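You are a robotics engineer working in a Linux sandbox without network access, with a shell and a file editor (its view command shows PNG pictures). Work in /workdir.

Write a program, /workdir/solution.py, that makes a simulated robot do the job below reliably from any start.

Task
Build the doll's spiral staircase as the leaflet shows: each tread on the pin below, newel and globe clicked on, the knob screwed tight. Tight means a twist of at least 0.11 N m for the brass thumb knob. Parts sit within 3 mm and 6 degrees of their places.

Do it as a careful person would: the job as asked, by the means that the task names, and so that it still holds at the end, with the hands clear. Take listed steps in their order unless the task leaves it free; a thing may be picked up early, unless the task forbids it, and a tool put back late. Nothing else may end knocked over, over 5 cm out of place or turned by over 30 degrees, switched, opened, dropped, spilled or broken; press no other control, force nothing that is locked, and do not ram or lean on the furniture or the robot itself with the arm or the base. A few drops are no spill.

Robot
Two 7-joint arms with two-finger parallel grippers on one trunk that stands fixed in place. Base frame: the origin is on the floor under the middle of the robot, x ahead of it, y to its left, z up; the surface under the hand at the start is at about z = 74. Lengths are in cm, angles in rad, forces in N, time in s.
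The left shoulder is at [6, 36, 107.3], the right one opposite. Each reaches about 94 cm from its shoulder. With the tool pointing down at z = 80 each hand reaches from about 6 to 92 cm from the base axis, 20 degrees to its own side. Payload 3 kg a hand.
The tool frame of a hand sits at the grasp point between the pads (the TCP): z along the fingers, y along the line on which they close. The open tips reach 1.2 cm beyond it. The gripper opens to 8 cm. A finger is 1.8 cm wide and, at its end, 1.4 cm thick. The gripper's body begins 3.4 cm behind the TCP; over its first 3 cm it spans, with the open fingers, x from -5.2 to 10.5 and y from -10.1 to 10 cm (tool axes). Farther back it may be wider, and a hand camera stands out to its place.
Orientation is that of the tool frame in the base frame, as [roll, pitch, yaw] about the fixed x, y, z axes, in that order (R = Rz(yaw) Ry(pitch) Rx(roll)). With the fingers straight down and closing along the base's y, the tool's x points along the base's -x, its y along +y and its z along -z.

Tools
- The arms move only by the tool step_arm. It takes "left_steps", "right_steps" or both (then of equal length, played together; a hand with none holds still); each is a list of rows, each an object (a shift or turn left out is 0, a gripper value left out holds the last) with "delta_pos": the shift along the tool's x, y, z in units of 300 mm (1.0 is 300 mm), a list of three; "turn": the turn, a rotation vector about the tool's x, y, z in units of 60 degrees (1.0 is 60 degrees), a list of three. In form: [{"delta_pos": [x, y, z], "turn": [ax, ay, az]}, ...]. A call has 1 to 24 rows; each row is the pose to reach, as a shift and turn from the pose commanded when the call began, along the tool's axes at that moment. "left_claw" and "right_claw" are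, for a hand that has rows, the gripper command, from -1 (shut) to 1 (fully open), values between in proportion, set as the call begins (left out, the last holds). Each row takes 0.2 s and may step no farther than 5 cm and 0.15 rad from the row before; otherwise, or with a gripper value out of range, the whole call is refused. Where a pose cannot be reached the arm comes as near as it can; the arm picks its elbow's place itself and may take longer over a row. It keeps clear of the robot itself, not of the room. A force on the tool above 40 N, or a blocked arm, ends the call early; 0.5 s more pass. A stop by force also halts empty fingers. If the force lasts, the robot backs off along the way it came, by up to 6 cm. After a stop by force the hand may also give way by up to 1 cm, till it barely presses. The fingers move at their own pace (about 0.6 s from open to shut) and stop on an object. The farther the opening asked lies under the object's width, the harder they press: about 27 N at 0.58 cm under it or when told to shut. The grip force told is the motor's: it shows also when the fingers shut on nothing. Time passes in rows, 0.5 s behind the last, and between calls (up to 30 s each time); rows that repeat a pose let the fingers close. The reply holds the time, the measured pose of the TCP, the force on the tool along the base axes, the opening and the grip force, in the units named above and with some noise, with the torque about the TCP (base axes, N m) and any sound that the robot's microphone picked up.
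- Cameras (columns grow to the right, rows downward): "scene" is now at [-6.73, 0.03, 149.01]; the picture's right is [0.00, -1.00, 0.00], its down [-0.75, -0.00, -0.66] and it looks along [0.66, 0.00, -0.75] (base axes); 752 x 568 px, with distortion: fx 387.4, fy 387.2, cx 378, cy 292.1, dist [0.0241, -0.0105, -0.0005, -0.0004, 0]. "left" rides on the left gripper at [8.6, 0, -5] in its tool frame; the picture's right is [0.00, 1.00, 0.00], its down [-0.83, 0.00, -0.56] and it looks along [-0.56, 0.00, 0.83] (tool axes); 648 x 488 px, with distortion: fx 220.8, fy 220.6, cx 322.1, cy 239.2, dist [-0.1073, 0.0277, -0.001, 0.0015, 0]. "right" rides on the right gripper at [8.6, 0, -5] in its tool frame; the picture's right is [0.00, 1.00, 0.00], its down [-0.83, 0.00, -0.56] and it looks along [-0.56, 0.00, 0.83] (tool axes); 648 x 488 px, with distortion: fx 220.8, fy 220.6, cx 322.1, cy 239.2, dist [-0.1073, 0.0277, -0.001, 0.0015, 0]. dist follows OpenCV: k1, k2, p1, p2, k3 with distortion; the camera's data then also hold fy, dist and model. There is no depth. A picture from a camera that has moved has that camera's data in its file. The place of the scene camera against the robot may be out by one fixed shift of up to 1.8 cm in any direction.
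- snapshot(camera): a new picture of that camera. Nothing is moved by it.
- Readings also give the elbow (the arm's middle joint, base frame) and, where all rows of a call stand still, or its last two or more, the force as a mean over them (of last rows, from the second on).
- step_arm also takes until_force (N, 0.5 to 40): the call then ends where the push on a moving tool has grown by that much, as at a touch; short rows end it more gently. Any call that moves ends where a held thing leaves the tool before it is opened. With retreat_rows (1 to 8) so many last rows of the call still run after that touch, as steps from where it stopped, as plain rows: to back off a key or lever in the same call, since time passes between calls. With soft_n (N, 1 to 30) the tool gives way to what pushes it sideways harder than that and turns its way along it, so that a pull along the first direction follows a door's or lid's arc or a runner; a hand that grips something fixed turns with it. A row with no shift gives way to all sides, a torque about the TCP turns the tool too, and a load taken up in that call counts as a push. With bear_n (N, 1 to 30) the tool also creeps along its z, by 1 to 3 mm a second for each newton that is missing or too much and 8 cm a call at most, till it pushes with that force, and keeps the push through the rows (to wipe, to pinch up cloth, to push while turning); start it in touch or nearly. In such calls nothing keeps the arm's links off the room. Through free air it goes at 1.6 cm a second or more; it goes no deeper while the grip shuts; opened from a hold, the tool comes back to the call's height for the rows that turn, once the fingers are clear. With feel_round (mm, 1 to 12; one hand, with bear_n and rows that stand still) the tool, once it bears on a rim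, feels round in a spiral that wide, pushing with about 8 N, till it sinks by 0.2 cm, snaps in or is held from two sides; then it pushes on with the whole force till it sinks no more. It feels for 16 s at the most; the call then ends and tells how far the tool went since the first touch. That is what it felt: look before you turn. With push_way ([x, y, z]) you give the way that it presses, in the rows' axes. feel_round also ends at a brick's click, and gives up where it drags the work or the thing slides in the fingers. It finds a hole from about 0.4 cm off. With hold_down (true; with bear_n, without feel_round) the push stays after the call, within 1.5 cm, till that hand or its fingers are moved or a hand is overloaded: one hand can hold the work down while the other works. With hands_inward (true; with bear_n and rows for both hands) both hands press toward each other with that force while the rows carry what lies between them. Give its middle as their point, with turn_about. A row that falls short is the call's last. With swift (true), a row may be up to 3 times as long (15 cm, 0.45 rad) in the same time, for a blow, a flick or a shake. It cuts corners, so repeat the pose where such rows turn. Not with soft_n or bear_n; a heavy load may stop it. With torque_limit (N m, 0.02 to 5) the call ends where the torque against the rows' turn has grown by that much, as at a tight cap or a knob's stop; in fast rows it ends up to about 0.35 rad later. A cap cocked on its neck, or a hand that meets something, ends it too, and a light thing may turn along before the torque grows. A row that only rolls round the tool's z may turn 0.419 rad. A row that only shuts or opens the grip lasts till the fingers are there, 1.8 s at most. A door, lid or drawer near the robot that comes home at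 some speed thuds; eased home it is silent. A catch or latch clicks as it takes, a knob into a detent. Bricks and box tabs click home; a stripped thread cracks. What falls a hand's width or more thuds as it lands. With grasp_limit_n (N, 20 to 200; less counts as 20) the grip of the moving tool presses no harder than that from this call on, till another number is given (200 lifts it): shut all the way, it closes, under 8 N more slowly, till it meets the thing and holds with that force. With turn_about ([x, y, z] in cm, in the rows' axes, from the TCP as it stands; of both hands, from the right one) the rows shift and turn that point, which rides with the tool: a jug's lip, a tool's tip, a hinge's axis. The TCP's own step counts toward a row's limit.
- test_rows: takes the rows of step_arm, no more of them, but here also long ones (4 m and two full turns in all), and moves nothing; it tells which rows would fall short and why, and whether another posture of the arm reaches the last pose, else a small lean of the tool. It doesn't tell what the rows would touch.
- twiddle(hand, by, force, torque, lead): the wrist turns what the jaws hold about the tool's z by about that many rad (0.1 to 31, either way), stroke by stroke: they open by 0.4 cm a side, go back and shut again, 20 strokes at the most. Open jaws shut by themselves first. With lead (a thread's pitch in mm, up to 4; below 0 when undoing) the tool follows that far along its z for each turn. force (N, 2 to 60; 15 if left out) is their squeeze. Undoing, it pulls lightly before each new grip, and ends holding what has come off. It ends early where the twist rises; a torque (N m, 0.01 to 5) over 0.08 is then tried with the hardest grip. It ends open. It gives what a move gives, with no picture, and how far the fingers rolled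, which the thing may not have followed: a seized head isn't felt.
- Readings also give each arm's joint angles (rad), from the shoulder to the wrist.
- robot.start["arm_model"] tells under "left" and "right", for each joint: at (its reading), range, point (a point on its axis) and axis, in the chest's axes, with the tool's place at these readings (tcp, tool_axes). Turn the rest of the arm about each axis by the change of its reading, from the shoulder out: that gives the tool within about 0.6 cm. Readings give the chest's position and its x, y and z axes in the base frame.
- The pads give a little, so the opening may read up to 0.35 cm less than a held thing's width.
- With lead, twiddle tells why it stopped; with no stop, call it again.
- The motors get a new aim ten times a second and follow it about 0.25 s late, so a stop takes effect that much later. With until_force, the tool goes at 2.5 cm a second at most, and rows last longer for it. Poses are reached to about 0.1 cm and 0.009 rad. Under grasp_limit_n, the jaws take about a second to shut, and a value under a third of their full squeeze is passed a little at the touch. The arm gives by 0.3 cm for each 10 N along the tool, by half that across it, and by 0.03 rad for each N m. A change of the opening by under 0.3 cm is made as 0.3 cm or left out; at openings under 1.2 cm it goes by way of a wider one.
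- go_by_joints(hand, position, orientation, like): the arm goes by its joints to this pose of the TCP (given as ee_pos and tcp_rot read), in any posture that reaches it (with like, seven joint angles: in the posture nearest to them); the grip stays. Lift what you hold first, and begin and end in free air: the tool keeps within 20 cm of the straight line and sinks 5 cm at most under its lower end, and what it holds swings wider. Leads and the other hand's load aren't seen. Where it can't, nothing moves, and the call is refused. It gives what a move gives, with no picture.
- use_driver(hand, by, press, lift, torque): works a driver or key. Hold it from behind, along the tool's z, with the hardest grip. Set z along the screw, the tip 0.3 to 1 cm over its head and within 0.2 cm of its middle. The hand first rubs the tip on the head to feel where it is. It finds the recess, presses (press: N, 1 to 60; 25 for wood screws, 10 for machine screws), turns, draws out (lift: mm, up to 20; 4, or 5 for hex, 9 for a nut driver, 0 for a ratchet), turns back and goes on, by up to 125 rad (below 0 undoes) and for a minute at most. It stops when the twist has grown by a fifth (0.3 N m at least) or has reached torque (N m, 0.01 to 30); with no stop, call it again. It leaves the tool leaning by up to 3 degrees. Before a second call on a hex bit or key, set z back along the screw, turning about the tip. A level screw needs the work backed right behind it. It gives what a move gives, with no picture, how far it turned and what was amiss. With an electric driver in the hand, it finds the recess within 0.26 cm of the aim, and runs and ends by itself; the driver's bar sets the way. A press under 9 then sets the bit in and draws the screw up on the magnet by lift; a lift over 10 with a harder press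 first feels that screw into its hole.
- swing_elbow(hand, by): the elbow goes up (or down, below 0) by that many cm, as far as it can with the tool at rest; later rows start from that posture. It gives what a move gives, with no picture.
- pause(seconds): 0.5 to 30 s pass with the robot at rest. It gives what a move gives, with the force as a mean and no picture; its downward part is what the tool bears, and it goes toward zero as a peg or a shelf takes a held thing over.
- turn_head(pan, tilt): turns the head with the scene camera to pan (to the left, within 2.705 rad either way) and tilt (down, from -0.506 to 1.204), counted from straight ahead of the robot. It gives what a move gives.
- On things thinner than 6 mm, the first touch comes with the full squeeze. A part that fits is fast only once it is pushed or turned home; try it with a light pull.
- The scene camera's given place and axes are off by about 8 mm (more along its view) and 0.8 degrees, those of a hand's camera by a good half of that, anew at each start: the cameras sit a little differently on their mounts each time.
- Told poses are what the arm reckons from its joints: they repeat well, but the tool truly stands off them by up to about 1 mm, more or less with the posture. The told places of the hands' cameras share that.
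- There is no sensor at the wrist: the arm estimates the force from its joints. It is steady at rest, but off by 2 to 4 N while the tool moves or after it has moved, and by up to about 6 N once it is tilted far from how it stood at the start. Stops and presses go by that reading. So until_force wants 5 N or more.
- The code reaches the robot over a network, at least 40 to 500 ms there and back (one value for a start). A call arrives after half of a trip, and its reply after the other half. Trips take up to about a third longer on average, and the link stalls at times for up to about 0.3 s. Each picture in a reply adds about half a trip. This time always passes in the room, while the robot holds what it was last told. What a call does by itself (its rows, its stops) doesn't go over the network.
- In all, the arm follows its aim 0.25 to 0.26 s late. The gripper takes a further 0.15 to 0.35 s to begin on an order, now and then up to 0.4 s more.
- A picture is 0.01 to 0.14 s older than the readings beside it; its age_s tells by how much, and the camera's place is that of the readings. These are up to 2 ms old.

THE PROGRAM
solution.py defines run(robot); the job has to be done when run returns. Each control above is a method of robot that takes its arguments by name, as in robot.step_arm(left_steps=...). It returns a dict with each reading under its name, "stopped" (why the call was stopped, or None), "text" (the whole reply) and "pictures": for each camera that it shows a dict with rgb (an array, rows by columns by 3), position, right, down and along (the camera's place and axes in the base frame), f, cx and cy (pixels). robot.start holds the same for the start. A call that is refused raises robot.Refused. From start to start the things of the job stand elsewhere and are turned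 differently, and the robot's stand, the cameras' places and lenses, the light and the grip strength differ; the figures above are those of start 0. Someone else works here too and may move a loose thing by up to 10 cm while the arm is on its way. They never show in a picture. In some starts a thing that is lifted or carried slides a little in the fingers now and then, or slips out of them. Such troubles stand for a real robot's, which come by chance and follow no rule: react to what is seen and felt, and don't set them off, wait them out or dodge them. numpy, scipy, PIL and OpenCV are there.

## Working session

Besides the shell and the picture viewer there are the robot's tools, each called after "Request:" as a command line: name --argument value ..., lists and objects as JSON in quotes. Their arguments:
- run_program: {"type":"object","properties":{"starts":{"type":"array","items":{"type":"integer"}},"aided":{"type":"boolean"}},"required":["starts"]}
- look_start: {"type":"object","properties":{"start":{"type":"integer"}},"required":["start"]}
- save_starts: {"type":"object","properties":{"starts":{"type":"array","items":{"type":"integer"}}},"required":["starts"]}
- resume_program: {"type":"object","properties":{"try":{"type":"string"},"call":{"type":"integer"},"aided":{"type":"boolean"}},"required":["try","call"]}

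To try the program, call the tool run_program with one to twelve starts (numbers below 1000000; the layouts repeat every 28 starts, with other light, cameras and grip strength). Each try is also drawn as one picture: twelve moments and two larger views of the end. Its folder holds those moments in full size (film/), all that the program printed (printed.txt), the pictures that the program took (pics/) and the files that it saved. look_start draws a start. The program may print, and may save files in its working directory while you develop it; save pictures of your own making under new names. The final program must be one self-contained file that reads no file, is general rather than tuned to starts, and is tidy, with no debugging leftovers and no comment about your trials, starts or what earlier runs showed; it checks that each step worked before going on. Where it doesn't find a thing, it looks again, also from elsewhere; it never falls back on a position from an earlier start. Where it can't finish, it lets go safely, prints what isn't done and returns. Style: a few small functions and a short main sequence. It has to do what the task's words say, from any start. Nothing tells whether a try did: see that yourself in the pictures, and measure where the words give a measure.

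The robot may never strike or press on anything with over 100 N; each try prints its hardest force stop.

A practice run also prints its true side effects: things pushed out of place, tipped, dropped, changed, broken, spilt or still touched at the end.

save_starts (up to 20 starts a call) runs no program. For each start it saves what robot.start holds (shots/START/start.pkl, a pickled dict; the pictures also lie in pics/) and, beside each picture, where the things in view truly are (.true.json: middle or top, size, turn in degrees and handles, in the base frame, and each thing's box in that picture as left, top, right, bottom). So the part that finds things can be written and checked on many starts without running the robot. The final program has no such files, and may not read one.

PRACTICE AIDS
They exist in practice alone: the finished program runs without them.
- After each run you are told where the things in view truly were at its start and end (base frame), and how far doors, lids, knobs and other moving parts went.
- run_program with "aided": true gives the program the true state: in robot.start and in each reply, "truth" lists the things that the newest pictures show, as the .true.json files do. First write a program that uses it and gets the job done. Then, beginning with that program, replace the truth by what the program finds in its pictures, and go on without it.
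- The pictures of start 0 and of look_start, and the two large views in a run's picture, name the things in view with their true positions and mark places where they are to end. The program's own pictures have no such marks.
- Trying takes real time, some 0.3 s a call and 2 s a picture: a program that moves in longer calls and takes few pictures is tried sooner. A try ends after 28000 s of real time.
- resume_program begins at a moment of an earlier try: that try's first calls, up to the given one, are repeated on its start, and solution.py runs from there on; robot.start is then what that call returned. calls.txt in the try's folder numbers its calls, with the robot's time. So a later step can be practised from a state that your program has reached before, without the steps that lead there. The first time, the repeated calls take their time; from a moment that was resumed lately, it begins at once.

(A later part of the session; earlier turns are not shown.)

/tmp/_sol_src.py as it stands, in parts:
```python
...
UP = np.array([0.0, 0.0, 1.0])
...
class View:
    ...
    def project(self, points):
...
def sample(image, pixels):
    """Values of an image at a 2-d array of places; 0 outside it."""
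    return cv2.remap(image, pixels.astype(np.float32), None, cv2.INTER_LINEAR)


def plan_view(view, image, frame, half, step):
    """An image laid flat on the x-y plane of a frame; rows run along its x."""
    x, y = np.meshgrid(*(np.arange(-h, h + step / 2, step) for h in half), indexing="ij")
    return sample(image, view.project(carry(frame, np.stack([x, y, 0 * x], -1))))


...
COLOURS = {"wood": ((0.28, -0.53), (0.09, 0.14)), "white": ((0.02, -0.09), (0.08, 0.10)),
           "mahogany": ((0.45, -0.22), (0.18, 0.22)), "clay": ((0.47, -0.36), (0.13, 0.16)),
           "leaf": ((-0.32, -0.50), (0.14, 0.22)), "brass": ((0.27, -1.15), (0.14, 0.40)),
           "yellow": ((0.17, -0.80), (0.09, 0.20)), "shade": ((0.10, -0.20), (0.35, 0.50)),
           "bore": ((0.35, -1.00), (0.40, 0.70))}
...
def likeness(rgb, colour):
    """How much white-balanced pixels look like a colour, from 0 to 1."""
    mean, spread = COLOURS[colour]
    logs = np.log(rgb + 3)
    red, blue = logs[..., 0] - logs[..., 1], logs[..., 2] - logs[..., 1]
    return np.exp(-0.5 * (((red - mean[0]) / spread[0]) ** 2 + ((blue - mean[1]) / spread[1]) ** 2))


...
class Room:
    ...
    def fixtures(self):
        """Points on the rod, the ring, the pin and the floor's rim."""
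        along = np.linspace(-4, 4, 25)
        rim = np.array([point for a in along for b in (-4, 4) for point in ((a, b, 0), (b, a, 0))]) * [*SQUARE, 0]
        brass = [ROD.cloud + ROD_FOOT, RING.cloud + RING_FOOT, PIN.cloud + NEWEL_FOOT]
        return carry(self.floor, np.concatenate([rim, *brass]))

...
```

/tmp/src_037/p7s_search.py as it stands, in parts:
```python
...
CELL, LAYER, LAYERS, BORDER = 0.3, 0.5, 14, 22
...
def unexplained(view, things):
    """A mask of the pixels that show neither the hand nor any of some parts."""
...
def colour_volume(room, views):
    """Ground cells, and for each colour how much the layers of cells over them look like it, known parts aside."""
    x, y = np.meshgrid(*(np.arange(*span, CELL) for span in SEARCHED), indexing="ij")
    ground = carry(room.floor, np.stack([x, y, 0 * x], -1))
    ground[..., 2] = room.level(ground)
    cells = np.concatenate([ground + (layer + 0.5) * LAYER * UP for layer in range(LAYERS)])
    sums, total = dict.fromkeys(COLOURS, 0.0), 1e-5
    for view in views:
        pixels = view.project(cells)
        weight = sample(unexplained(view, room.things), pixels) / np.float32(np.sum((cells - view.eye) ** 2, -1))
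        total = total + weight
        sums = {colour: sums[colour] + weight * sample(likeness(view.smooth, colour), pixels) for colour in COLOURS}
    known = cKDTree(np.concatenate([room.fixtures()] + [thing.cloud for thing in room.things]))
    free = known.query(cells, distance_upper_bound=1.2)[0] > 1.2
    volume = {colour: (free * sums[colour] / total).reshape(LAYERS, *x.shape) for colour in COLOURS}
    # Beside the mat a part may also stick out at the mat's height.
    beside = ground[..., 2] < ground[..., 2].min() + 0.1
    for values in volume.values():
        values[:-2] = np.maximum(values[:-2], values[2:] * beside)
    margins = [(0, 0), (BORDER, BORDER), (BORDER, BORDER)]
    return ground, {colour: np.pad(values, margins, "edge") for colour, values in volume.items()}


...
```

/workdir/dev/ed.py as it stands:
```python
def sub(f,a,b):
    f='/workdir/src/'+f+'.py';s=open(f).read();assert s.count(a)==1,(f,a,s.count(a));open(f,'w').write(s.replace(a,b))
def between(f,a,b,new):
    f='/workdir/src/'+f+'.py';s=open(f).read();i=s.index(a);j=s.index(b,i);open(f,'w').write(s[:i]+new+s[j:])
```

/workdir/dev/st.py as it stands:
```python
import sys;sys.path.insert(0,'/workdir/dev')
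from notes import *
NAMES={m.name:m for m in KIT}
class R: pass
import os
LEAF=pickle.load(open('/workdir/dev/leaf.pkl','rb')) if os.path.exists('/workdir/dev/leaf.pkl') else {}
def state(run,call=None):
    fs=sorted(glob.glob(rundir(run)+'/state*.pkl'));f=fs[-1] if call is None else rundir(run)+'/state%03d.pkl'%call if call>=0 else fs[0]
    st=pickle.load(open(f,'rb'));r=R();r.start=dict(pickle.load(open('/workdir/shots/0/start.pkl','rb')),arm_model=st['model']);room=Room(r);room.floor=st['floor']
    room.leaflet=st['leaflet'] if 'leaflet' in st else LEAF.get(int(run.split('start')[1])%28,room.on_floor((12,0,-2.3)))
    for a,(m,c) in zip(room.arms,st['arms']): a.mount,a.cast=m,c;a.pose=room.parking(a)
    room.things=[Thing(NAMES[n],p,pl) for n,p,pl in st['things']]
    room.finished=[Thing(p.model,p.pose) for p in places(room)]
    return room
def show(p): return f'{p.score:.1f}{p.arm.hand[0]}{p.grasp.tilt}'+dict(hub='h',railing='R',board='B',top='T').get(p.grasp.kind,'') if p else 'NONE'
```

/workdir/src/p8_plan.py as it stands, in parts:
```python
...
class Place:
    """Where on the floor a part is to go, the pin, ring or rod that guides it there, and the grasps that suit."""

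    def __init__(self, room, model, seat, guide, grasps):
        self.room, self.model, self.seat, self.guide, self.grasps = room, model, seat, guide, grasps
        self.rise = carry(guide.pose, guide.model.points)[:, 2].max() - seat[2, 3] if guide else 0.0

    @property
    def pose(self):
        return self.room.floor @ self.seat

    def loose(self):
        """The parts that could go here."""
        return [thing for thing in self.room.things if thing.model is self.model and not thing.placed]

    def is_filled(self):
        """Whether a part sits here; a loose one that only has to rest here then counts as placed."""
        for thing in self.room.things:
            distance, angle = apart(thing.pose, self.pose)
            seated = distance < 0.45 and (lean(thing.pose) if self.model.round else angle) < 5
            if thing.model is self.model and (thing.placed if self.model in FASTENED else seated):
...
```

```bash
cd /workdir; grep -n "\.rgb\|\.smooth" src/*; cat src/p3_floor.py src/p6_arm.py
```

```text
src/p2_view.py:10:        self.rgb = np.asarray(picture["rgb"], np.float32)
src/p2_view.py:25:        self.smooth = cv2.GaussianBlur(self.rgb / np.float32(cast), (0, 0), 0.6)
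src/p2_view.py:59:        size = np.array(self.rgb.shape[1::-1]) - 1
src/p3_floor.py:17:    light = np.log(plan_view(view, view.rgb.mean(2), middle, half, step) + 20)
src/p3_floor.py:34:    flat = plan_view(view, view.rgb.mean(2), floor, (half, half), step)
src/p3_floor.py:114:    seen = np.concatenate([sample(view.rgb, view.project(dark)[None])[0][in_sight(view, dark)] for view in views])
src/p5_fit.py:72:    strips = sample(view.smooth, spots[:, None] + offsets[:, None] * normals[:, None])
src/p7s_search.py:35:    rows, cols = view.rgb.shape[:2]
src/p7s_search.py:53:        light = np.log(view.rgb.mean(2) + 20)
src/p7s_search.py:79:        sums = {colour: sums[colour] + weight * sample(likeness(view.smooth, colour), pixels) for colour in COLOURS}
# ---------------------------------------------------------------- the chequered floor

SQUARE = np.array([2.3125, 2.5])
FLOOR_HEIGHT = 2.3


def chequer(points):
    """+1 on a light square, -1 on a dark one, 0 beside the floor."""
    cells = np.floor(points / SQUARE)
    return np.where(np.all((cells >= -4) & (cells < 4), -1), 1 - 2 * (cells.sum(-1) % 2), 0)


def spot_floor(view, table_z):
    """How well the chequers show in a picture (0 to 1), and their rough pose."""
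    step, half, reach = 0.4, np.array([48.0, 56.0]), 13.2
    middle = shift(65, 0, table_z + FLOOR_HEIGHT)
    light = np.log(plan_view(view, view.rgb.mean(2), middle, half, step) + 20)
    light = np.tanh(4 * (light - cv2.GaussianBlur(light, (0, 0), 2.5 / step)))
    line = np.arange(-reach, reach + step / 2, step)
    grid = np.stack(np.meshgrid(line, line, indexing="ij"), -1)
    best = (0.0, None)
    for yaw in range(-90, 90, 3):
        pattern = chequer(grid @ about("z", yaw)[:2, :2]).astype(np.float32)
        match = cv2.matchTemplate(light, pattern, cv2.TM_CCORR) / np.abs(pattern).sum()
        if match.max() > best[0]:
            at = np.array(np.unravel_index(match.argmax(), match.shape)) * step + reach - half
            best = (match.max(), middle @ shift(*at) @ about("z", yaw))
    return best


def chequer_corners(view, floor):
    """The corners seen near their expected places: on the floor, and in the picture."""
    step, half, size, slack = 0.05, 10.0, 12, 18
    flat = plan_view(view, view.rgb.mean(2), floor, (half, half), step)
    signs = np.sign(np.arange(-size, size + 1, dtype=np.float32))
    corners, seen = [], []
    for cell in itertools.product(range(-3, 4), repeat=2):
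        row, col = np.rint((cell * SQUARE + half) / step).astype(int)
        span = size + slack
        patch = flat[row - span:row + span + 1, col - span:col + span + 1]
        match = cv2.matchTemplate(patch, np.outer(signs, signs), cv2.TM_CCOEFF_NORMED)
        _, top, _, at = cv2.minMaxLoc(match * (-1) ** (sum(cell) % 2))
        if top > 0.82:
            guess = np.float32([[[col + at[0] - slack, row + at[1] - slack]]])
            exact = cv2.cornerSubPix(flat, guess, (8, 8), (-1, -1), (3, 30, 0.01))[0, 0]
            corners.append([*(cell * SQUARE), 0])
            seen.append([*(exact[::-1] * step - half), 0])
    return np.reshape(corners, (-1, 3)), view.project(carry(floor, np.reshape(seen, (-1, 3))))


def spot_pads(views):
    """Where the point between the open pads lies in the frame of that hand's camera."""
    views = [view.from_tool() for view in views]
    for view in views:
        view.opening = None
    at, _ = fit(views, PADS, np.eye(4), (0.5, FIXED), WIDE)
    return carry(inverse(views[0].camera), at[:3, 3])


def calibrate(views, table_z):
    """The pose of the floor's middle and each hand camera's mounting error."""
    spotted = [(view, *spot_floor(view, table_z)) for view in views]
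    rough = max(spotted, key=lambda entry: entry[1])[2]
    guesses = {view: floor if abs(heading(inverse(rough) @ floor)) < 90 else floor @ about("z", 180)
               for view, score, floor in spotted if score > 0.3 and apart(floor, rough)[0] < 2.2}

    def unpack(x):
        return rough @ pose(x[:3]) @ about("z", x[3]), dict(zip(HANDS, x[4:].reshape(2, 6)))

    def misfit(x):
        floor, mounts = unpack(x)
        errors = [(view.correct(mounts[view.hand]).project(carry(floor, corners)) - pixels).ravel()
                  for view, corners, pixels in seen]
        errors += [300 * (carry(view.correct(mounts[view.hand]).camera, at) - view.tool[:3, 3]) for view, at in pads]
        return np.concatenate(errors + [x[4:] / np.tile([0.5] * 3 + [0.01] * 3, 2)])

    x, pads = np.zeros(16), []
    for _ in range(3):
        seen = [(view, *chequer_corners(view, floor)) for view, floor in guesses.items()]
        seen = [entry for entry in seen if len(entry[1]) >= 12]
        if any(sum(entry[0].hand == hand for entry in seen) < 3 for hand in HANDS):
            raise Trouble("the chequered floor does not show well enough")
        x = least_squares(misfit, x, loss="soft_l1", f_scale=0.5, x_scale="jac").x
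        floor, mounts = unpack(x)
        guesses = {view.correct(mounts[view.hand]): floor for view in views}
        own = [[view for view in views if view.hand == hand] for hand in HANDS]
        pads = [(some[0], spot_pads(some)) for some in own]
    if np.median(np.abs(misfit(x))) > 0.8:
        raise Trouble("the pictures of the chequered floor disagree")
    return floor, mounts


def floor_near(views, floor):
    """The floor's pose as calibrated views show it near a guess; None if too few of its corners agree on it."""
    seen = [(view, *chequer_corners(view, floor)) for view in views]
    seen = [(corners, view.on_level(pixels, floor[2, 3])) for view, corners, pixels in seen if len(corners) >= 6]
    if sum(len(corners) for corners, _ in seen) < 16:
        return None
    corners, spots = map(np.concatenate, zip(*seen))

    def slid(x):
        return floor @ shift(*x[:2]) @ about("z", x[2])

    found = least_squares(lambda x: (carry(slid(x), corners) - spots).ravel(), np.zeros(3),
                          loss="soft_l1", f_scale=0.05)
    agreeing = np.linalg.norm(found.fun.reshape(-1, 3), axis=1) < 0.15
    return slid(found.x) if agreeing.mean() > 0.55 else None


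def colour_cast(views, floor):
    """The tint of the floor's dark squares, as a camera sees them."""
    middles = (np.array(list(np.ndindex(8, 8))) - 3.5) * SQUARE
    dark = carry(floor, np.c_[middles, np.zeros(64)][chequer(middles) < 0])
    seen = np.concatenate([sample(view.rgb, view.project(dark)[None])[0][in_sight(view, dark)] for view in views])
    return np.median((seen + 1) / (seen[:, 1:2] + 1), 0)


# ---------------------------------------------------------------- arms

EASY_POSTURE = np.array([0.0, 0.2, 0.0, 1.9, 0.0, 1.0, 0.0])
EMPTY = 0.15


def eased(length):
    """Shares of a move that is `length` full-speed rows long, with a soft start and stop."""
    count = int(np.ceil(1.6 * length)) + 1
    return (1 - np.cos(np.linspace(0, np.pi, count + 1)[1:])) / 2


def line(start, goal, shares):
    spin = turn_vector(start[:3, :3].T @ goal[:3, :3])
    return [pose(start[:3, 3] + s * (goal[:3, 3] - start[:3, 3]), start[:3, :3] @ turn(s * spin))
            for s in shares]


def smooth_line(start, goal, pace=4.5):
    """The rows of a straight move, of at most `pace` cm each."""
    distance, angle = apart(start, goal)
    return line(start, goal, eased(max(distance / pace, angle / 8)))


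def rows_from(start, path):
    steps = [inverse(start) @ goal for goal in path]
    return [{"delta_pos": (step[:3, 3] / 30).tolist(),
             "turn": (turn_vector(step[:3, :3]) / (np.pi / 3)).tolist()} for step in steps]


class Arm:
    """One arm: its readings, its kinematics, its moves and its camera."""

    def __init__(self, robot, hand):
        self.robot, self.hand = robot, hand
        self.mount, self.cast = np.zeros(6), np.ones(3)
        self.side = 1 if hand == "left" else -1
        # The part in the fingers, its pose in the tool's frame, and the opening that frees it.
        self.load, self.held, self.wide = None, None, 8.0
        self.heard = ""
        model = robot.start["arm_model"][hand]
        chest = pose(robot.start["chest position"], np.transpose(robot.start["chest axes"]))
        self.rest, self.limits = np.array(model["at"]), np.array(model["range"])
        self.pivots = carry(chest, model["point"])
        self.hinges = unit(np.array(model["axis"]) @ chest[:3, :3].T)
        self.rest_tool = chest @ pose(model["tcp"], np.transpose(model["tool_axes"]))
        self.read(robot.start)

    def read(self, reply):
        angles = reply[self.hand + "_tcp_rot"]
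        self.aim = self.pose = pose(reply[self.hand + "_ee_pos"], Rotation.from_euler("xyz", angles).as_matrix())
        self.joints = np.array(reply[self.hand + "_joint angles"])
        self.opening = reply[self.hand + "_grip_width"]
        self.heard += reply["text"].partition("heard:")[2]
        if "blocked" in (reply.get("stopped") or ""):
            raise Trouble(f"the {self.hand} arm has met something")
        if self.load and self.opening < EMPTY:
            name, self.load = self.load.model.name, None
            raise Trouble(f"the {name} has slipped out of the fingers")
        return reply

    def call(self, control, **arguments):
        try:
            return self.read(getattr(self.robot, control)(**arguments))
        except self.robot.Refused as refusal:
            raise Trouble(f"the {self.hand} arm refused a move ({refusal})") from refusal

    def to_hold(self, target, height=0.0):
        """The tool's pose that puts the held part at, or some height over, a target."""
        return moved(target, height * UP) @ inverse(self.held)

    def height_over(self, target):
        return (self.pose @ self.held)[2, 3] - target[2, 3]

    def forward(self, joints):
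        """Tool poses, and the places and axes of the joints, for rows of joint angles."""
        frame = np.tile(np.eye(4), (len(joints), 1, 1))
        pivots, hinges = [], []
        for pivot, hinge, angle in zip(self.pivots, self.hinges, (joints - self.rest).T):
            pivots.append(frame[:, :3, :3] @ pivot + frame[:, :3, 3])
            hinges.append(frame[:, :3, :3] @ hinge)
            step = np.tile(np.eye(4), (len(joints), 1, 1))
            step[:, :3, :3] = turn(angle[:, None] * hinge)
            step[:, :3, 3] = pivot - step[:, :3, :3] @ pivot
            frame = frame @ step
        return frame @ self.rest_tool, np.stack(pivots, 1), np.stack(hinges, 1)

    def postures(self, goals):
        """Elbow-up joint angles for tool poses."""
        goals = np.reshape(goals, (-1, 4, 4))
        joints = np.tile(EASY_POSTURE, (len(goals), 1))
        towards = goals[:, :3, 3] - 20 * goals[:, :3, 2] - self.pivots[0]
        joints[:, 0] = joints[:, 2] = np.arctan2(towards[:, 1], towards[:, 0]) * self.hinges[0, 2] / 2
        for _ in range(25):
            tools, pivots, hinges = self.forward(joints)
            error = np.c_[goals[:, :3, 3] - tools[:, :3, 3], 30 * np.cross(tools[:, :3, 2], goals[:, :3, 2])]
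            pointing = hinges - (hinges @ tools[:, :3, 2:3]) * tools[:, None, :3, 2]
            effect = np.concatenate([np.cross(hinges, tools[:, None, :3, 3] - pivots), 30 * pointing], 2)
            effect = effect[:, :6]
            push = np.linalg.solve(effect.transpose(0, 2, 1) @ effect + 4 * np.eye(6), error[..., None])
            step = (effect @ push)[..., 0]
            before = joints.copy()
            joints[:, :6] += step / np.maximum(1, 2 * np.abs(step).max(1, keepdims=True))
            joints = np.clip(joints, *self.limits.T)
            joints[:, 3] = np.maximum(joints[:, 3], 0.5)
            if np.abs(joints - before).max() < 2e-4:
                break
        tools, pivots, hinges = self.forward(joints)
        roll = np.arctan2(np.sum(np.cross(tools[:, :3, 0], goals[:, :3, 0]) * hinges[:, 6], 1),
                          np.sum(tools[:, :3, 0] * goals[:, :3, 0], 1))
        middle = self.limits[6].mean()
        joints[:, 6] = middle + np.radians(wrap(np.degrees(roll - middle)))
        return joints

    def track(self, joints, path):
        """The joint angles with which the arm follows a path from a posture: it always moves them least."""
        trail = []
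        for goal in path:
            for _ in range(2):
                (at,), (pivots,), (hinges,) = self.forward(joints[None])
                effect = np.c_[np.cross(hinges, at[:3, 3] - pivots), 30 * hinges]
                error = np.r_[goal[:3, 3] - at[:3, 3], 30 * turn_vector(goal[:3, :3] @ at[:3, :3].T)]
                step = effect @ np.linalg.solve(effect.T @ effect + np.eye(6), error)
                joints = np.clip(joints + step, *self.limits.T)
            trail.append(joints)
        return np.array(trail)

    def limbs(self, joints, goals):
        """Points along the forearm and the wrist, and the reach to spare in cm, in postures meant for tool poses."""
        tools, pivots, hinges = self.forward(joints)
        miss = np.linalg.norm((goals - tools)[:, :3] * [20, 20, 20, 1], axis=(1, 2))
        stretch = np.linalg.norm(self.pivots[3] - self.pivots[0]) + np.linalg.norm(self.pivots[4] - self.pivots[3])
        spare = stretch - np.linalg.norm(pivots[:, 4] - pivots[:, 0], axis=1)
        to_limit = np.minimum(joints - self.limits[:, 0], self.limits[:, 1] - joints).min(1)
        forearm = np.linspace(pivots[:, 3], pivots[:, 4], 9, axis=1)
        side_plate = forearm[:, 4:] - self.side * hinges[:, 5:6] * np.linspace(3, 7.5, 5)[:, None]
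        wrist = pivots[:, 4:5] + 4.4 * self.side * np.cross(hinges[:, 5:6], hinges[:, 6:])
        return np.concatenate([forearm, side_plate, wrist], 1), np.minimum(spare, 15 * (to_limit - 0.1)) - miss

    def follow(self, path, opening=None, **options):
        """Runs through a path; the last reply tells if it was stopped."""
        if opening is not None:
            options[self.hand + "_claw"] = float(np.clip(opening / 4 - 1, -1, 1))
        for first in range(0, len(path), 23):
            chunk = path[max(first - 1, 0):first + 23]
            reply = self.call("step_arm", **{self.hand + "_steps": rows_from(self.aim, chunk)}, **options)
            distance, angle = apart(self.pose, chunk[-1])
            if reply["stopped"] or distance > 1.0 or angle > 5:
                break
            if distance < 0.15 and angle < 0.8:
                self.aim = line(chunk[-1], self.pose, [0.25])[0]
        return reply

    def check_arrival(self, reply, goal):
        distance, angle = apart(self.pose, goal)
        if reply["stopped"] or distance > 0.5 or angle > 3:
            raise Trouble(f"the {self.hand} arm fell short on its way ({reply['stopped'] or 'out of reach'})")

    def run(self, *corners):
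        """Moves straight from corner to corner, in free air."""
        legs = [leg for leg in zip((self.aim, *corners), corners) if max(apart(*leg)) > 0.2]
        if legs:
            path = [step for leg in legs for step in smooth_line(*leg)] + [corners[-1]]
            self.check_arrival(self.follow(path), corners[-1])

    def swing(self, goal, posture):
        """Goes by the joints to a pose and a posture, and tells if the robot agreed to that."""
        angles = Rotation.from_matrix(goal[:3, :3]).as_euler("xyz")
        try:
            reply = self.robot.go_by_joints(hand=self.hand, position=goal[:3, 3].tolist(),
                                            orientation=angles.tolist(), like=posture.tolist())
        except self.robot.Refused:
            return False
        self.check_arrival(self.read(reply), goal)
        return True

    def glide(self, goal, pace=4.5, **options):
        """Moves straight, by at most `pace` cm a row."""
        return self.follow(smooth_line(self.aim, goal, pace) + [goal], **options)

    def grip(self, opening):
        return self.follow([self.aim], opening)

    def view(self):
        reply = self.robot.snapshot(camera=self.hand)
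        view = View(reply["pictures"][self.hand], self.hand, self.pose, self.opening)
        return view.correct(self.mount).balance(self.cast)
```

```bash
cd /workdir; cat src/p9_hands.py
```

```text
# ---------------------------------------------------------------- handling a part

# What to try where a part catches: shifts at the tip of its guide, turns at the pin of the tread below.
SHIFTS = [np.eye(4)] * 2 + [pose(at) for radius in (0.1, 0.2) for at in polar(radius, np.arange(0, 360, 90))]
TURNS = (0, 0, -1.5, 1.5, -3, 3)
TIGHT, LEAD = 0.16, 0.1


def refit(views, thing):
    """Updates the pose of a part at rest, which the last view must still show."""
    model = thing.model
    tilt = 0.2 if lean(thing.pose) > 1 else FIXED if model.round else 0.04
    spin = tilt if model.round else max(tilt, 0.15)
    at, _ = fit(views, model, thing.pose, ((0.4, 0.4, 0.1), (tilt, tilt, spin)))
    if fit(views[-1:], model, at, (0.05, 0.01), (2,))[1] < GOOD_FIT - 0.05:
        raise Trouble(f"the {model.name} is not where it should be")
    thing.pose = at


def locate(room, views, thing):
    """Updates the pose of a loose part; a small one may have rolled any way round."""
    if thing.model in SMALL and len(views) > 1 and not room.threaded(thing.pose):
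        thing.pose, _ = best_fit(room, views, thing.model, [thing.pose])
    refit(views, thing)


def slips(arm):
    """Ways in which the held part may have moved between the pads: a rough change, its slack, and a handicap."""
    def turned(axis, angle):
        return inverse(arm.held) @ about(axis, angle) @ arm.held

    model, swings = arm.load.model, (0, -6, 6, -14, 14, -24, 24, -36, 36, -50, 50)
    if not model.round:
        turns = [turned(axis, angle) for axis in "xz" for angle in (-6, 6)] + [turned("y", angle) for angle in swings]
        return [(np.eye(4), (0.45, 0.005), 0)] + [(at, (0.45, 0.15), 0) for at in turns]
    # One camera hardly tells how far off a round part is, so only a change that shows clearly counts.
    rock = (FIXED if model in SMALL else 0.03, FIXED, FIXED)
    slid = [(shift(z=z), ((0.01, 0.1, 0.4), rock), 0.07 + 0.1 * abs(z)) for z in (-1.2, -0.8, -0.4, 0, 0.4, 0.8)]
    tipped = [(turned("y", angle), (0.25, (0.03, 0.15, FIXED)), 0.17 + min(abs(angle), 24) / 200)
              for angle in swings if model not in SMALL]
    return [(np.eye(4), ((0.01, 0.1, 0.02), rock), 0)] + slid + tipped


def measure_hold(arm, views=None):
    """Updates the pose of the held part in the tool's frame, and tells if the pictures show it."""
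    views, found = [view.from_tool(arm.held) for view in views or [arm.view()]], []
    for guess, slack, handicap in slips(arm):
        change, quality = fit(views, arm.load.model, guess, slack, WIDE)
        found.append((quality - handicap - min(0.005 * apart(change, np.eye(4))[1], 0.12), change, quality))
    _, change, quality = max(found, key=lambda entry: entry[0])
    if quality > 0.2:
        arm.held = arm.held @ change
    return quality > 0.2


def side_look(room, arm, thing, facings):
    """A picture of a part from as near to one of some directions as the hand can get."""
    for height, angle, facing in itertools.product((6, 9), (0, -25, 25, -45, 45), facings):
        goal = tool(thing.middle + height * UP, facing + angle)
        if np.min(room.margins(arm, [goal], arm.opening)) > 1 and room.reach(arm, goal):
            return [arm.view()]
    return []


def take(room, plan):
    """Picks a part up, after looks at it from above and from close by, unless these show it to lie otherwise."""
    arm, thing, grasp, start = plan.arm, plan.thing, plan.grasp, plan.start
    room.park(arm.other)
    arm.wide = grasp.opening
    arm.grip(arm.wide)
    sides = [[90], [180], [270]] if thing.model is GLOBE else [[90, 270]] if thing.model.round else []
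    facing = heading(start @ grasp.pose)
    views = [view for side in sides for view in side_look(room, arm, thing, facing + np.array(side))]
    for height in (LOOK_HEIGHT, 3.0):
        room.travel(arm, backed(start @ grasp.pose, height))
        views.append(arm.view())
        locate(room, views, thing)
        start = aligned(plan.start, thing.pose) if thing.model.round else thing.pose
        if apart(start, plan.start)[1] > 15:
            return False
        if grasp.kind == "top":
            start = moved(plan.start, thing.middle - carry(plan.start, thing.model.middle))
    if arm.glide(start @ grasp.pose, 0.6, until_force=9)["stopped"] and apart(arm.pose, start @ grasp.pose)[0] > 0.35:
        raise Trouble(f"the fingers met something on the way to the {thing.model.name}")
    held = inverse(arm.pose) @ start
    arm.grip(0)
    if not max(grasp.width - 0.6, EMPTY) < arm.opening < grasp.width + 0.4:
        raise Trouble(f"the fingers missed the {thing.model.name}")
    arm.load, arm.held = thing, held
    lift(room, arm)
    return True


def lift(room, arm):
    """Raises the held part off whatever it stands or is threaded on."""
    height = max(3.0, room.threaded(arm.pose @ arm.held) + 1.5)
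    if arm.glide(moved(arm.pose, height * UP), 0.8, until_force=15)["stopped"]:
        raise Trouble(f"the {arm.load.model.name} does not come up freely")


def let_go(arm):
    """Opens the fingers, draws them back and finds where the part has come to rest."""
    thing, start, views = arm.load, arm.pose, []
    thing.pose, arm.load = start @ arm.held, None
    arm.grip(arm.wide)
    for height in (3.0, LOOK_HEIGHT):
        arm.glide(backed(start, height), 1.0)
        views.append(arm.view())
    return views


def look_at_guide(room, arm, place, target):
    """Measures the hold and the guide in the same pictures, from either side; gives the target corrected."""
    views = []
    for side in (-1, 1):
        offsets = ([polar(3, side * angle, place.rise + 1.7) for angle in (90, 45, 135)] if place.model.round else
                   [polar(3.7, 22 + side * angle, place.rise - 1.5) for angle in (54, 90, 120)])
        stands = [arm.to_hold(target @ pose(offset)) for offset in offsets]
        gaps, spare = room.margins(arm, stands, arm.opening)
        if any(room.reach(arm, stand) for stand in itertools.compress(stands, (gaps > 0.5) & (spare > 0.5))):
            views.append(arm.view())
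    if not views:
        room.travel(arm, arm.to_hold(target, place.rise + 3))
        views.append(arm.view())
    if not measure_hold(arm, views):
        raise Trouble(f"the {place.model.name} does not show in the fingers")
    target, guide = room.track_floor(views) @ target, room.floor @ place.guide.pose
    slack = ((0.3, 0.3, 0.05) if len(views) > 1 else 0.05, FIXED)
    at, quality = fit(views, place.guide.model, guide, slack)
    return moved(target, (at - guide)[:3, 3] * [1, 1, 0] * (quality > GOOD_FIT))


def lower(arm, target, top, bottom, nudges):
    """Lowers the held part from one height over its target to another; where it catches, tries beside that."""
    for nudge in nudges:
        if not arm.glide(arm.to_hold(target @ nudge, top), 0.6, until_force=8)["stopped"]:
            arm.glide(arm.to_hold(target @ nudge, bottom - 0.15), 0.25, until_force=6)
        measure_hold(arm)
        if arm.height_over(target) < bottom + min(0.33, (top - bottom) / 4):
            return
        arm.glide(moved(arm.pose, 1.2 * UP), 0.6)
        measure_hold(arm)
    raise Trouble(f"the {arm.load.model.name} does not go down into its place")


def pin_bearing(room, place):
    """How far round from a tread's seat the pin below stands, since each tread tips a little in its play."""
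    stairs = [thing.pose for thing in room.things if thing.placed and thing.model is TREAD]
    if not stairs:
        return 0.0
    x, y, _ = (inverse(place.pose) @ max(stairs, key=lambda at: at[2, 3]))[:3, :3] @ (BOSS + RISE * UP)
    return np.clip(np.degrees(np.arctan2(y, x)), -3, 3)


def press(arm, force, rows=2, **options):
    """Bears straight down with the held part."""
    return arm.follow([arm.pose] * rows, bear_n=force, push_way=(-arm.pose[2, :3]).tolist(), **options)


def feel_in(arm, target, rise):
    """Lowers a small held part onto the rod, which stands `rise` high; where it rests on the tip, feels round."""
    def is_down(height):
        offset = (arm.pose @ arm.held - target)[:3, 3]
        return np.hypot(*offset[:2]) < 0.4 and offset[2] < height

    for _ in range(3):
        if not arm.glide(arm.to_hold(target, rise + 0.5), 0.6, until_force=8)["stopped"]:
            arm.glide(arm.to_hold(target, -0.15), 0.25, until_force=6)
        measure_hold(arm)
        if is_down(min(rise - 0.35, 0.35)):
            return
        sank = "sank" in (press(arm, 8, feel_round=4)["stopped"] or "")
        measure_hold(arm)
        if sank and is_down(min(rise + 0.1, 0.45)):
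            return
        arm.glide(moved(arm.pose, 1.2 * UP), 0.6)
        measure_hold(arm)
    raise Trouble(f"the {arm.load.model.name} does not find its way on")


def click(arm):
    """Pushes the held part straight down, and tells if it has snapped on."""
    for force in (15, 26, 30):
        if "snap" not in arm.heard:
            press(arm, force, 8)
    return "snap" in arm.heard


def start_thread(arm, target, rise):
    """Sets the held knob on the rod and turns it until a light pull no longer lifts it."""
    for attempt in range(3):
        feel_in(arm, target @ about("z", 50 * attempt), rise)
        knob = arm.pose @ arm.held
        arm.follow([arm.to_hold(knob @ about("z", -angle)) for angle in range(8, 65 + 50 * attempt, 8)])
        if arm.glide(moved(arm.pose, 0.7 * UP), 0.15, until_force=7)["stopped"]:
            return
    raise Trouble("the knob does not take to its thread")


def thread_on(room, arm, place, target):
    """Slides a held tread down the rod and onto the pin of the one below."""
    lower(arm, target, place.rise + 0.5, place.rise - 1.7, SHIFTS)
    bearing = pin_bearing(room, place)
    lower(arm, target, 1.3, 0, [about("z", bearing + angle) for angle in TURNS])
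    arm.glide(arm.to_hold(target), 0.25, until_force=6)


def put(room, plan):
    """Brings the held part down its guide into its place, makes it fast if it is of that kind, and lets go."""
    arm, thing, place, model = plan.arm, plan.thing, plan.place, plan.thing.model
    target, top = look_at_guide(room, arm, place, plan.target), place.rise + 0.5
    way = [arm.to_hold(target, height) for height in np.linspace(0, top, 8)]
    if np.min(room.margins(arm, way, arm.wide, with_load=False)) < 0.1:
        raise Trouble(f"the {model.name} sits too far askew in the fingers")
    room.travel(arm, arm.to_hold(target, top + 0.7))
    arm.heard = ""
    if model is KNOB:
        start_thread(arm, target, place.rise)
    elif model is COLLAR:
        feel_in(arm, target, place.rise)
    elif model.round:
        lower(arm, target, top, 0, SHIFTS)
    else:
        thread_on(room, arm, place, target)
    # A part that is held from the side is only set on its pin; it is taken again from above for the click.
    thing.placed = model is KNOB or model in CLICKING and lean(arm.pose) > 140 and click(arm)
    views = let_go(arm)
    if not thing.placed:
        thing.pose = moved(target, max((thing.pose - target)[2, 3], 0) * UP)
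        refit(views, thing)
    if not place.is_filled():
        raise Trouble(f"the {model.name} does not sit right yet")


def set_down(room, arm, *wanted):
    """Puts the held part on the mat: where it is wanted, else upright on a free spot, else as it hangs."""
    model = arm.load.model
    upright = (at @ spin for at in mat_poses(room, model, 12) for spin in SPINS[::4 if model.round else 36])
    hanging = (next(grounded(room, model, tool(spot, facing) @ arm.held))
               for spot in open_spots(room, model, 12) for facing in range(0, 360, 45))
    for target in itertools.chain(wanted, upright, hanging):
        roomy = np.min(room.margins(arm, [arm.to_hold(target, 0.5)], arm.wide, with_load=False)) > 0.2
        if roomy and room.reach(arm, arm.to_hold(target, 2.0)):
            measure_hold(arm)
            arm.glide(arm.to_hold(target, -0.3), 0.25, until_force=6)
            thing, views = arm.load, let_go(arm)
            thing.pose = target
            return locate(room, views, thing)
    raise Trouble(f"no room to set the {model.name} down")


def screw_tight(room):
    """Turns the knob down its thread until the twist has risen to the tight mark."""
    knob, grasp = next(thing for thing in room.things if thing.model is KNOB), GRASPS[KNOB][0]
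    over = pose(knob.pose[:3, 3] + 2 * UP) @ about("z", 180) @ grasp.pose
    arm = max(room.arms, key=lambda arm: min(room.margins(arm, [over], grasp.opening)[1][0], 4) - room.is_parked(arm))
    room.park(arm.other)
    arm.wide = grasp.opening
    arm.grip(arm.wide)
    # The wrist starts from the middle of its range.
    room.travel(arm, over @ about("z", arm.side * np.degrees(arm.postures(over)[0, 6] - arm.limits[6].mean())))
    for _ in range(6):
        at = pose(knob.pose[:3, 3]) @ about("z", heading(arm.pose)) @ grasp.pose
        if arm.glide(at, 0.6, until_force=9)["stopped"]:
            raise Trouble("the fingers met something on the way to the knob")
        reply = arm.call("twiddle", hand=arm.hand, by=13, torque=TIGHT, lead=10 * LEAD)
        knob.pose = moved(knob.pose, -LEAD * float(reply.get("fingers rolled", 0)) / (2 * np.pi) * UP)
        if reply["stopped"]:
            break
    arm.grip(arm.wide)
    arm.glide(moved(arm.pose, 3 * UP), 1.0)
    if "torque asked" not in (reply["stopped"] or "") or room.threaded(knob.pose) < 0.5:
        raise Trouble("the knob is not screwed down tight")


# ---------------------------------------------------------------- the job

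def places(room):
    """The leaflet's steps, in its order."""
    def place(model, seat, guide, tilt=90):
        grasps = [grasp for grasp in GRASPS[model] if grasp.kind in ("rail", "waist") and abs(grasp.tilt) <= tilt]
        return Place(room, model, seat, guide, grasps)

    def on_rod(model, height, angle=0, tilt=90):
        tip = Thing(rod_tip(np.clip(ROD_LENGTH - height, 1, 6)), rod @ shift(z=ROD_LENGTH))
        return place(model, rod @ shift(z=height) @ about("z", angle), tip, tilt)

    ring, pin, rod = (pose(foot) for foot in (RING_FOOT, NEWEL_FOOT, ROD_FOOT))
    yield place(TOPIARY, ring, Thing(RING, ring))
    yield place(NEWEL, pin, Thing(PIN, pin))
    yield place(GLOBE, pin @ shift(z=6.3), Thing(NEWEL, pin))
    for step, model in enumerate([TREAD] * 11 + [LANDING]):
        yield on_rod(model, RISE * step, 180 + STEP_TURN * step)
    yield on_rod(COLLAR, 12 * RISE)
    yield on_rod(KNOB, ROD_LENGTH - 0.25, tilt=0)


def free_hand(room, arm):
    """Gets a hand empty and clear, setting down what it still holds."""
    with contextlib.suppress(Trouble):
        arm.follow([arm.pose])
        if arm.load:
            lift(room, arm)
            set_down(room, arm)
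    if arm.load:
        arm.glide(moved(arm.pose, (TABLE_Z - arm.pose[2, 3]) * UP), 0.5, until_force=6)
        let_go(arm)
    if room.margins(arm, [arm.pose], arm.opening)[0][0] < 1:
        arm.grip(max(arm.opening, arm.wide))
        arm.glide(backed(arm.pose, 5), 1.0)


def fill(room, place):
    """Does one step of the leaflet, starting afresh from a look round whenever something goes wrong."""
    in_doubt, room.setbacks = False, []
    for _ in range(20):
        plan = None
        try:
            if in_doubt:
                for arm in room.arms:
                    free_hand(room, arm)
                look_again(room, place)
                in_doubt = False
            if place.is_filled():
                return
            plan = choose(room, place)
            if not take(room, plan):
                continue
            if plan.place is place:
                return put(room, plan)
            set_down(room, plan.arm, plan.target)
        except Trouble as trouble:
            print(f"{trouble}; looking again")
            in_doubt = True
            room.setbacks.append(plan and (plan.arm, plan.grasp))
            if len(room.setbacks) > 6:
                break
    raise Trouble(f"the {place.model.name} could not be put in its place")


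def tighten(room):
    for _ in range(3):
        try:
            return screw_tight(room)
        except Trouble as trouble:
            print(f"{trouble}; trying again")
            for arm in room.arms:
                free_hand(room, arm)
    raise Trouble("the knob could not be screwed tight")


def run(robot):
    room = Room(robot)
    try:
        get_bearings(room)
        steps = list(places(room))
        room.finished = [Thing(place.model, place.pose) for place in steps]
        for place in steps:
            fill(room, place)
        tighten(room)
        print("The staircase stands and its knob is tight.")
    except Trouble as trouble:
        missing = {model.name: count - sum(thing.placed and thing.model is model for thing in room.things)
                   for model, count in KIT.items()}
        print(f"Not done: {trouble}. The knob is not tight; not in place:", {k: n for k, n in missing.items() if n})
    for arm in room.arms if room.floor is not None else ():
        with contextlib.suppress(Trouble):
            free_hand(room, arm)
            room.park(arm)
```

```bash
cd /workdir; cat > /tmp/e1.py <<'E'
import sys;sys.path.insert(0,'/workdir/dev')
from ed import *
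sub('p2_view','self.rgb = np.asarray(picture["rgb"], np.float32)','self.rgb = np.asarray(picture["rgb"])')
sub('p2_view','''    @property
    def eye(self):''','''    @property
    def grey(self):
        return self.rgb.mean(2, np.float32)

    @property
    def eye(self):''')
sub('p3_floor','plan_view(view, view.rgb.mean(2), middle','plan_view(view, view.grey, middle')
sub('p3_floor','plan_view(view, view.rgb.mean(2), floor','plan_view(view, view.grey, floor')
sub('p3_floor','np.median((seen + 1) / (seen[:, 1:2] + 1), 0)','np.median((seen + 1.0) / (seen[:, 1:2] + 1.0), 0)')
sub('p7s_search','np.log(view.rgb.mean(2) + 20)','np.log(view.grey + 20)')
between('p7s_search','    cells = np.concatenate([ground + (layer','    volume = {colour','''    layers = [ground + (layer + 0.5) * LAYER * UP for layer in range(LAYERS)]
    sums, total = dict.fromkeys(COLOURS, 0.0), 1e-5
    for view in views:
        pixels = np.concatenate([np.float32(view.project(cells)) for cells in layers])
        nearness = np.concatenate([np.float32(1 / np.sum((cells - view.eye) ** 2, -1)) for cells in layers])
        weight = sample(unexplained(view, room.things), pixels) * nearness
        total += weight
        for colour in COLOURS:
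            sums[colour] += weight * sample(likeness(view.smooth, colour), pixels)
    known = cKDTree(np.concatenate([room.fixtures()] + [thing.cloud for thing in room.things]))
    free = np.concatenate([known.query(cells, distance_upper_bound=1.2)[0] > 1.2 for cells in layers])
''')
E
cat dev/ed.py; python /tmp/e1.py; sed -n 66,92p src/p7s_search.py; grep -n "rgb" dev/notes.py dev/data.py dev/st.py | head; head -12 dev/data.py
```

```text
def sub(f,a,b):
    f='/workdir/src/'+f+'.py';s=open(f).read();assert s.count(a)==1,(f,a,s.count(a));open(f,'w').write(s.replace(a,b))
def between(f,a,b,new):
    f='/workdir/src/'+f+'.py';s=open(f).read();i=s.index(a);j=s.index(b,i);open(f,'w').write(s[:i]+new+s[j:])


def colour_volume(room, views):
    """Ground cells, and for each colour how much the layers of cells over them look like it, known parts aside."""
    x, y = np.meshgrid(*(np.arange(*span, CELL) for span in SEARCHED), indexing="ij")
    ground = carry(room.floor, np.stack([x, y, 0 * x], -1))
    ground[..., 2] = room.level(ground)
    layers = [ground + (layer + 0.5) * LAYER * UP for layer in range(LAYERS)]
    sums, total = dict.fromkeys(COLOURS, 0.0), 1e-5
    for view in views:
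        pixels = np.concatenate([np.float32(view.project(cells)) for cells in layers])
        nearness = np.concatenate([np.float32(1 / np.sum((cells - view.eye) ** 2, -1)) for cells in layers])
        weight = sample(unexplained(view, room.things), pixels) * nearness
        total += weight
        for colour in COLOURS:
            sums[colour] += weight * sample(likeness(view.smooth, colour), pixels)
    known = cKDTree(np.concatenate([room.fixtures()] + [thing.cloud for thing in room.things]))
    free = np.concatenate([known.query(cells, distance_upper_bound=1.2)[0] > 1.2 for cells in layers])
    volume = {colour: (free * sums[colour] / total).reshape(LAYERS, *x.shape) for colour in COLOURS}
    # Beside the mat a part may also stick out at the mat's height.
    beside = ground[..., 2] < ground[..., 2].min() + 0.1
    for values in volume.values():
        values[:-2] = np.maximum(values[:-2], values[2:] * beside)
    margins = [(0, 0), (BORDER, BORDER), (BORDER, BORDER)]
    return ground, {colour: np.pad(values, margins, "edge") for colour, values in volume.items()}


dev/notes.py:13:    v.rgb=np.float32(d['rgb'] if 'rgb' in d else cv2.imread(picmap(run)[d['key']])[...,::-1]);return v.balance(d['cast'])
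dev/notes.py:23:                    im=np.uint8(v.rgb).copy();P=outline(v,ALL[N['model']],N['at'])[0]
dev/data.py:49:    im=cv2.warpAffine(np.clip(v.rgb,0,255).astype(np.uint8),M,(size,size),flags=cv2.INTER_CUBIC)
from sol import *
import os
def survey(path):
    cache=path+'/cal.pkl'
    out,oj=pickle.load(open(path+'/survey.pkl','rb'))
    views=[View(o['pic'],o['hand'],o['tool']).balance(np.ones(3)) for o in out]
    if os.path.exists(cache): floor,m=pickle.load(open(cache,'rb'))
    else:
        floor,m=calibrate(views,74);pickle.dump((floor,m),open(cache,'wb'))
    T={}
    for v,o in zip(views,out):
        v.correct(m[v.hand]);v.name=o['name']
```

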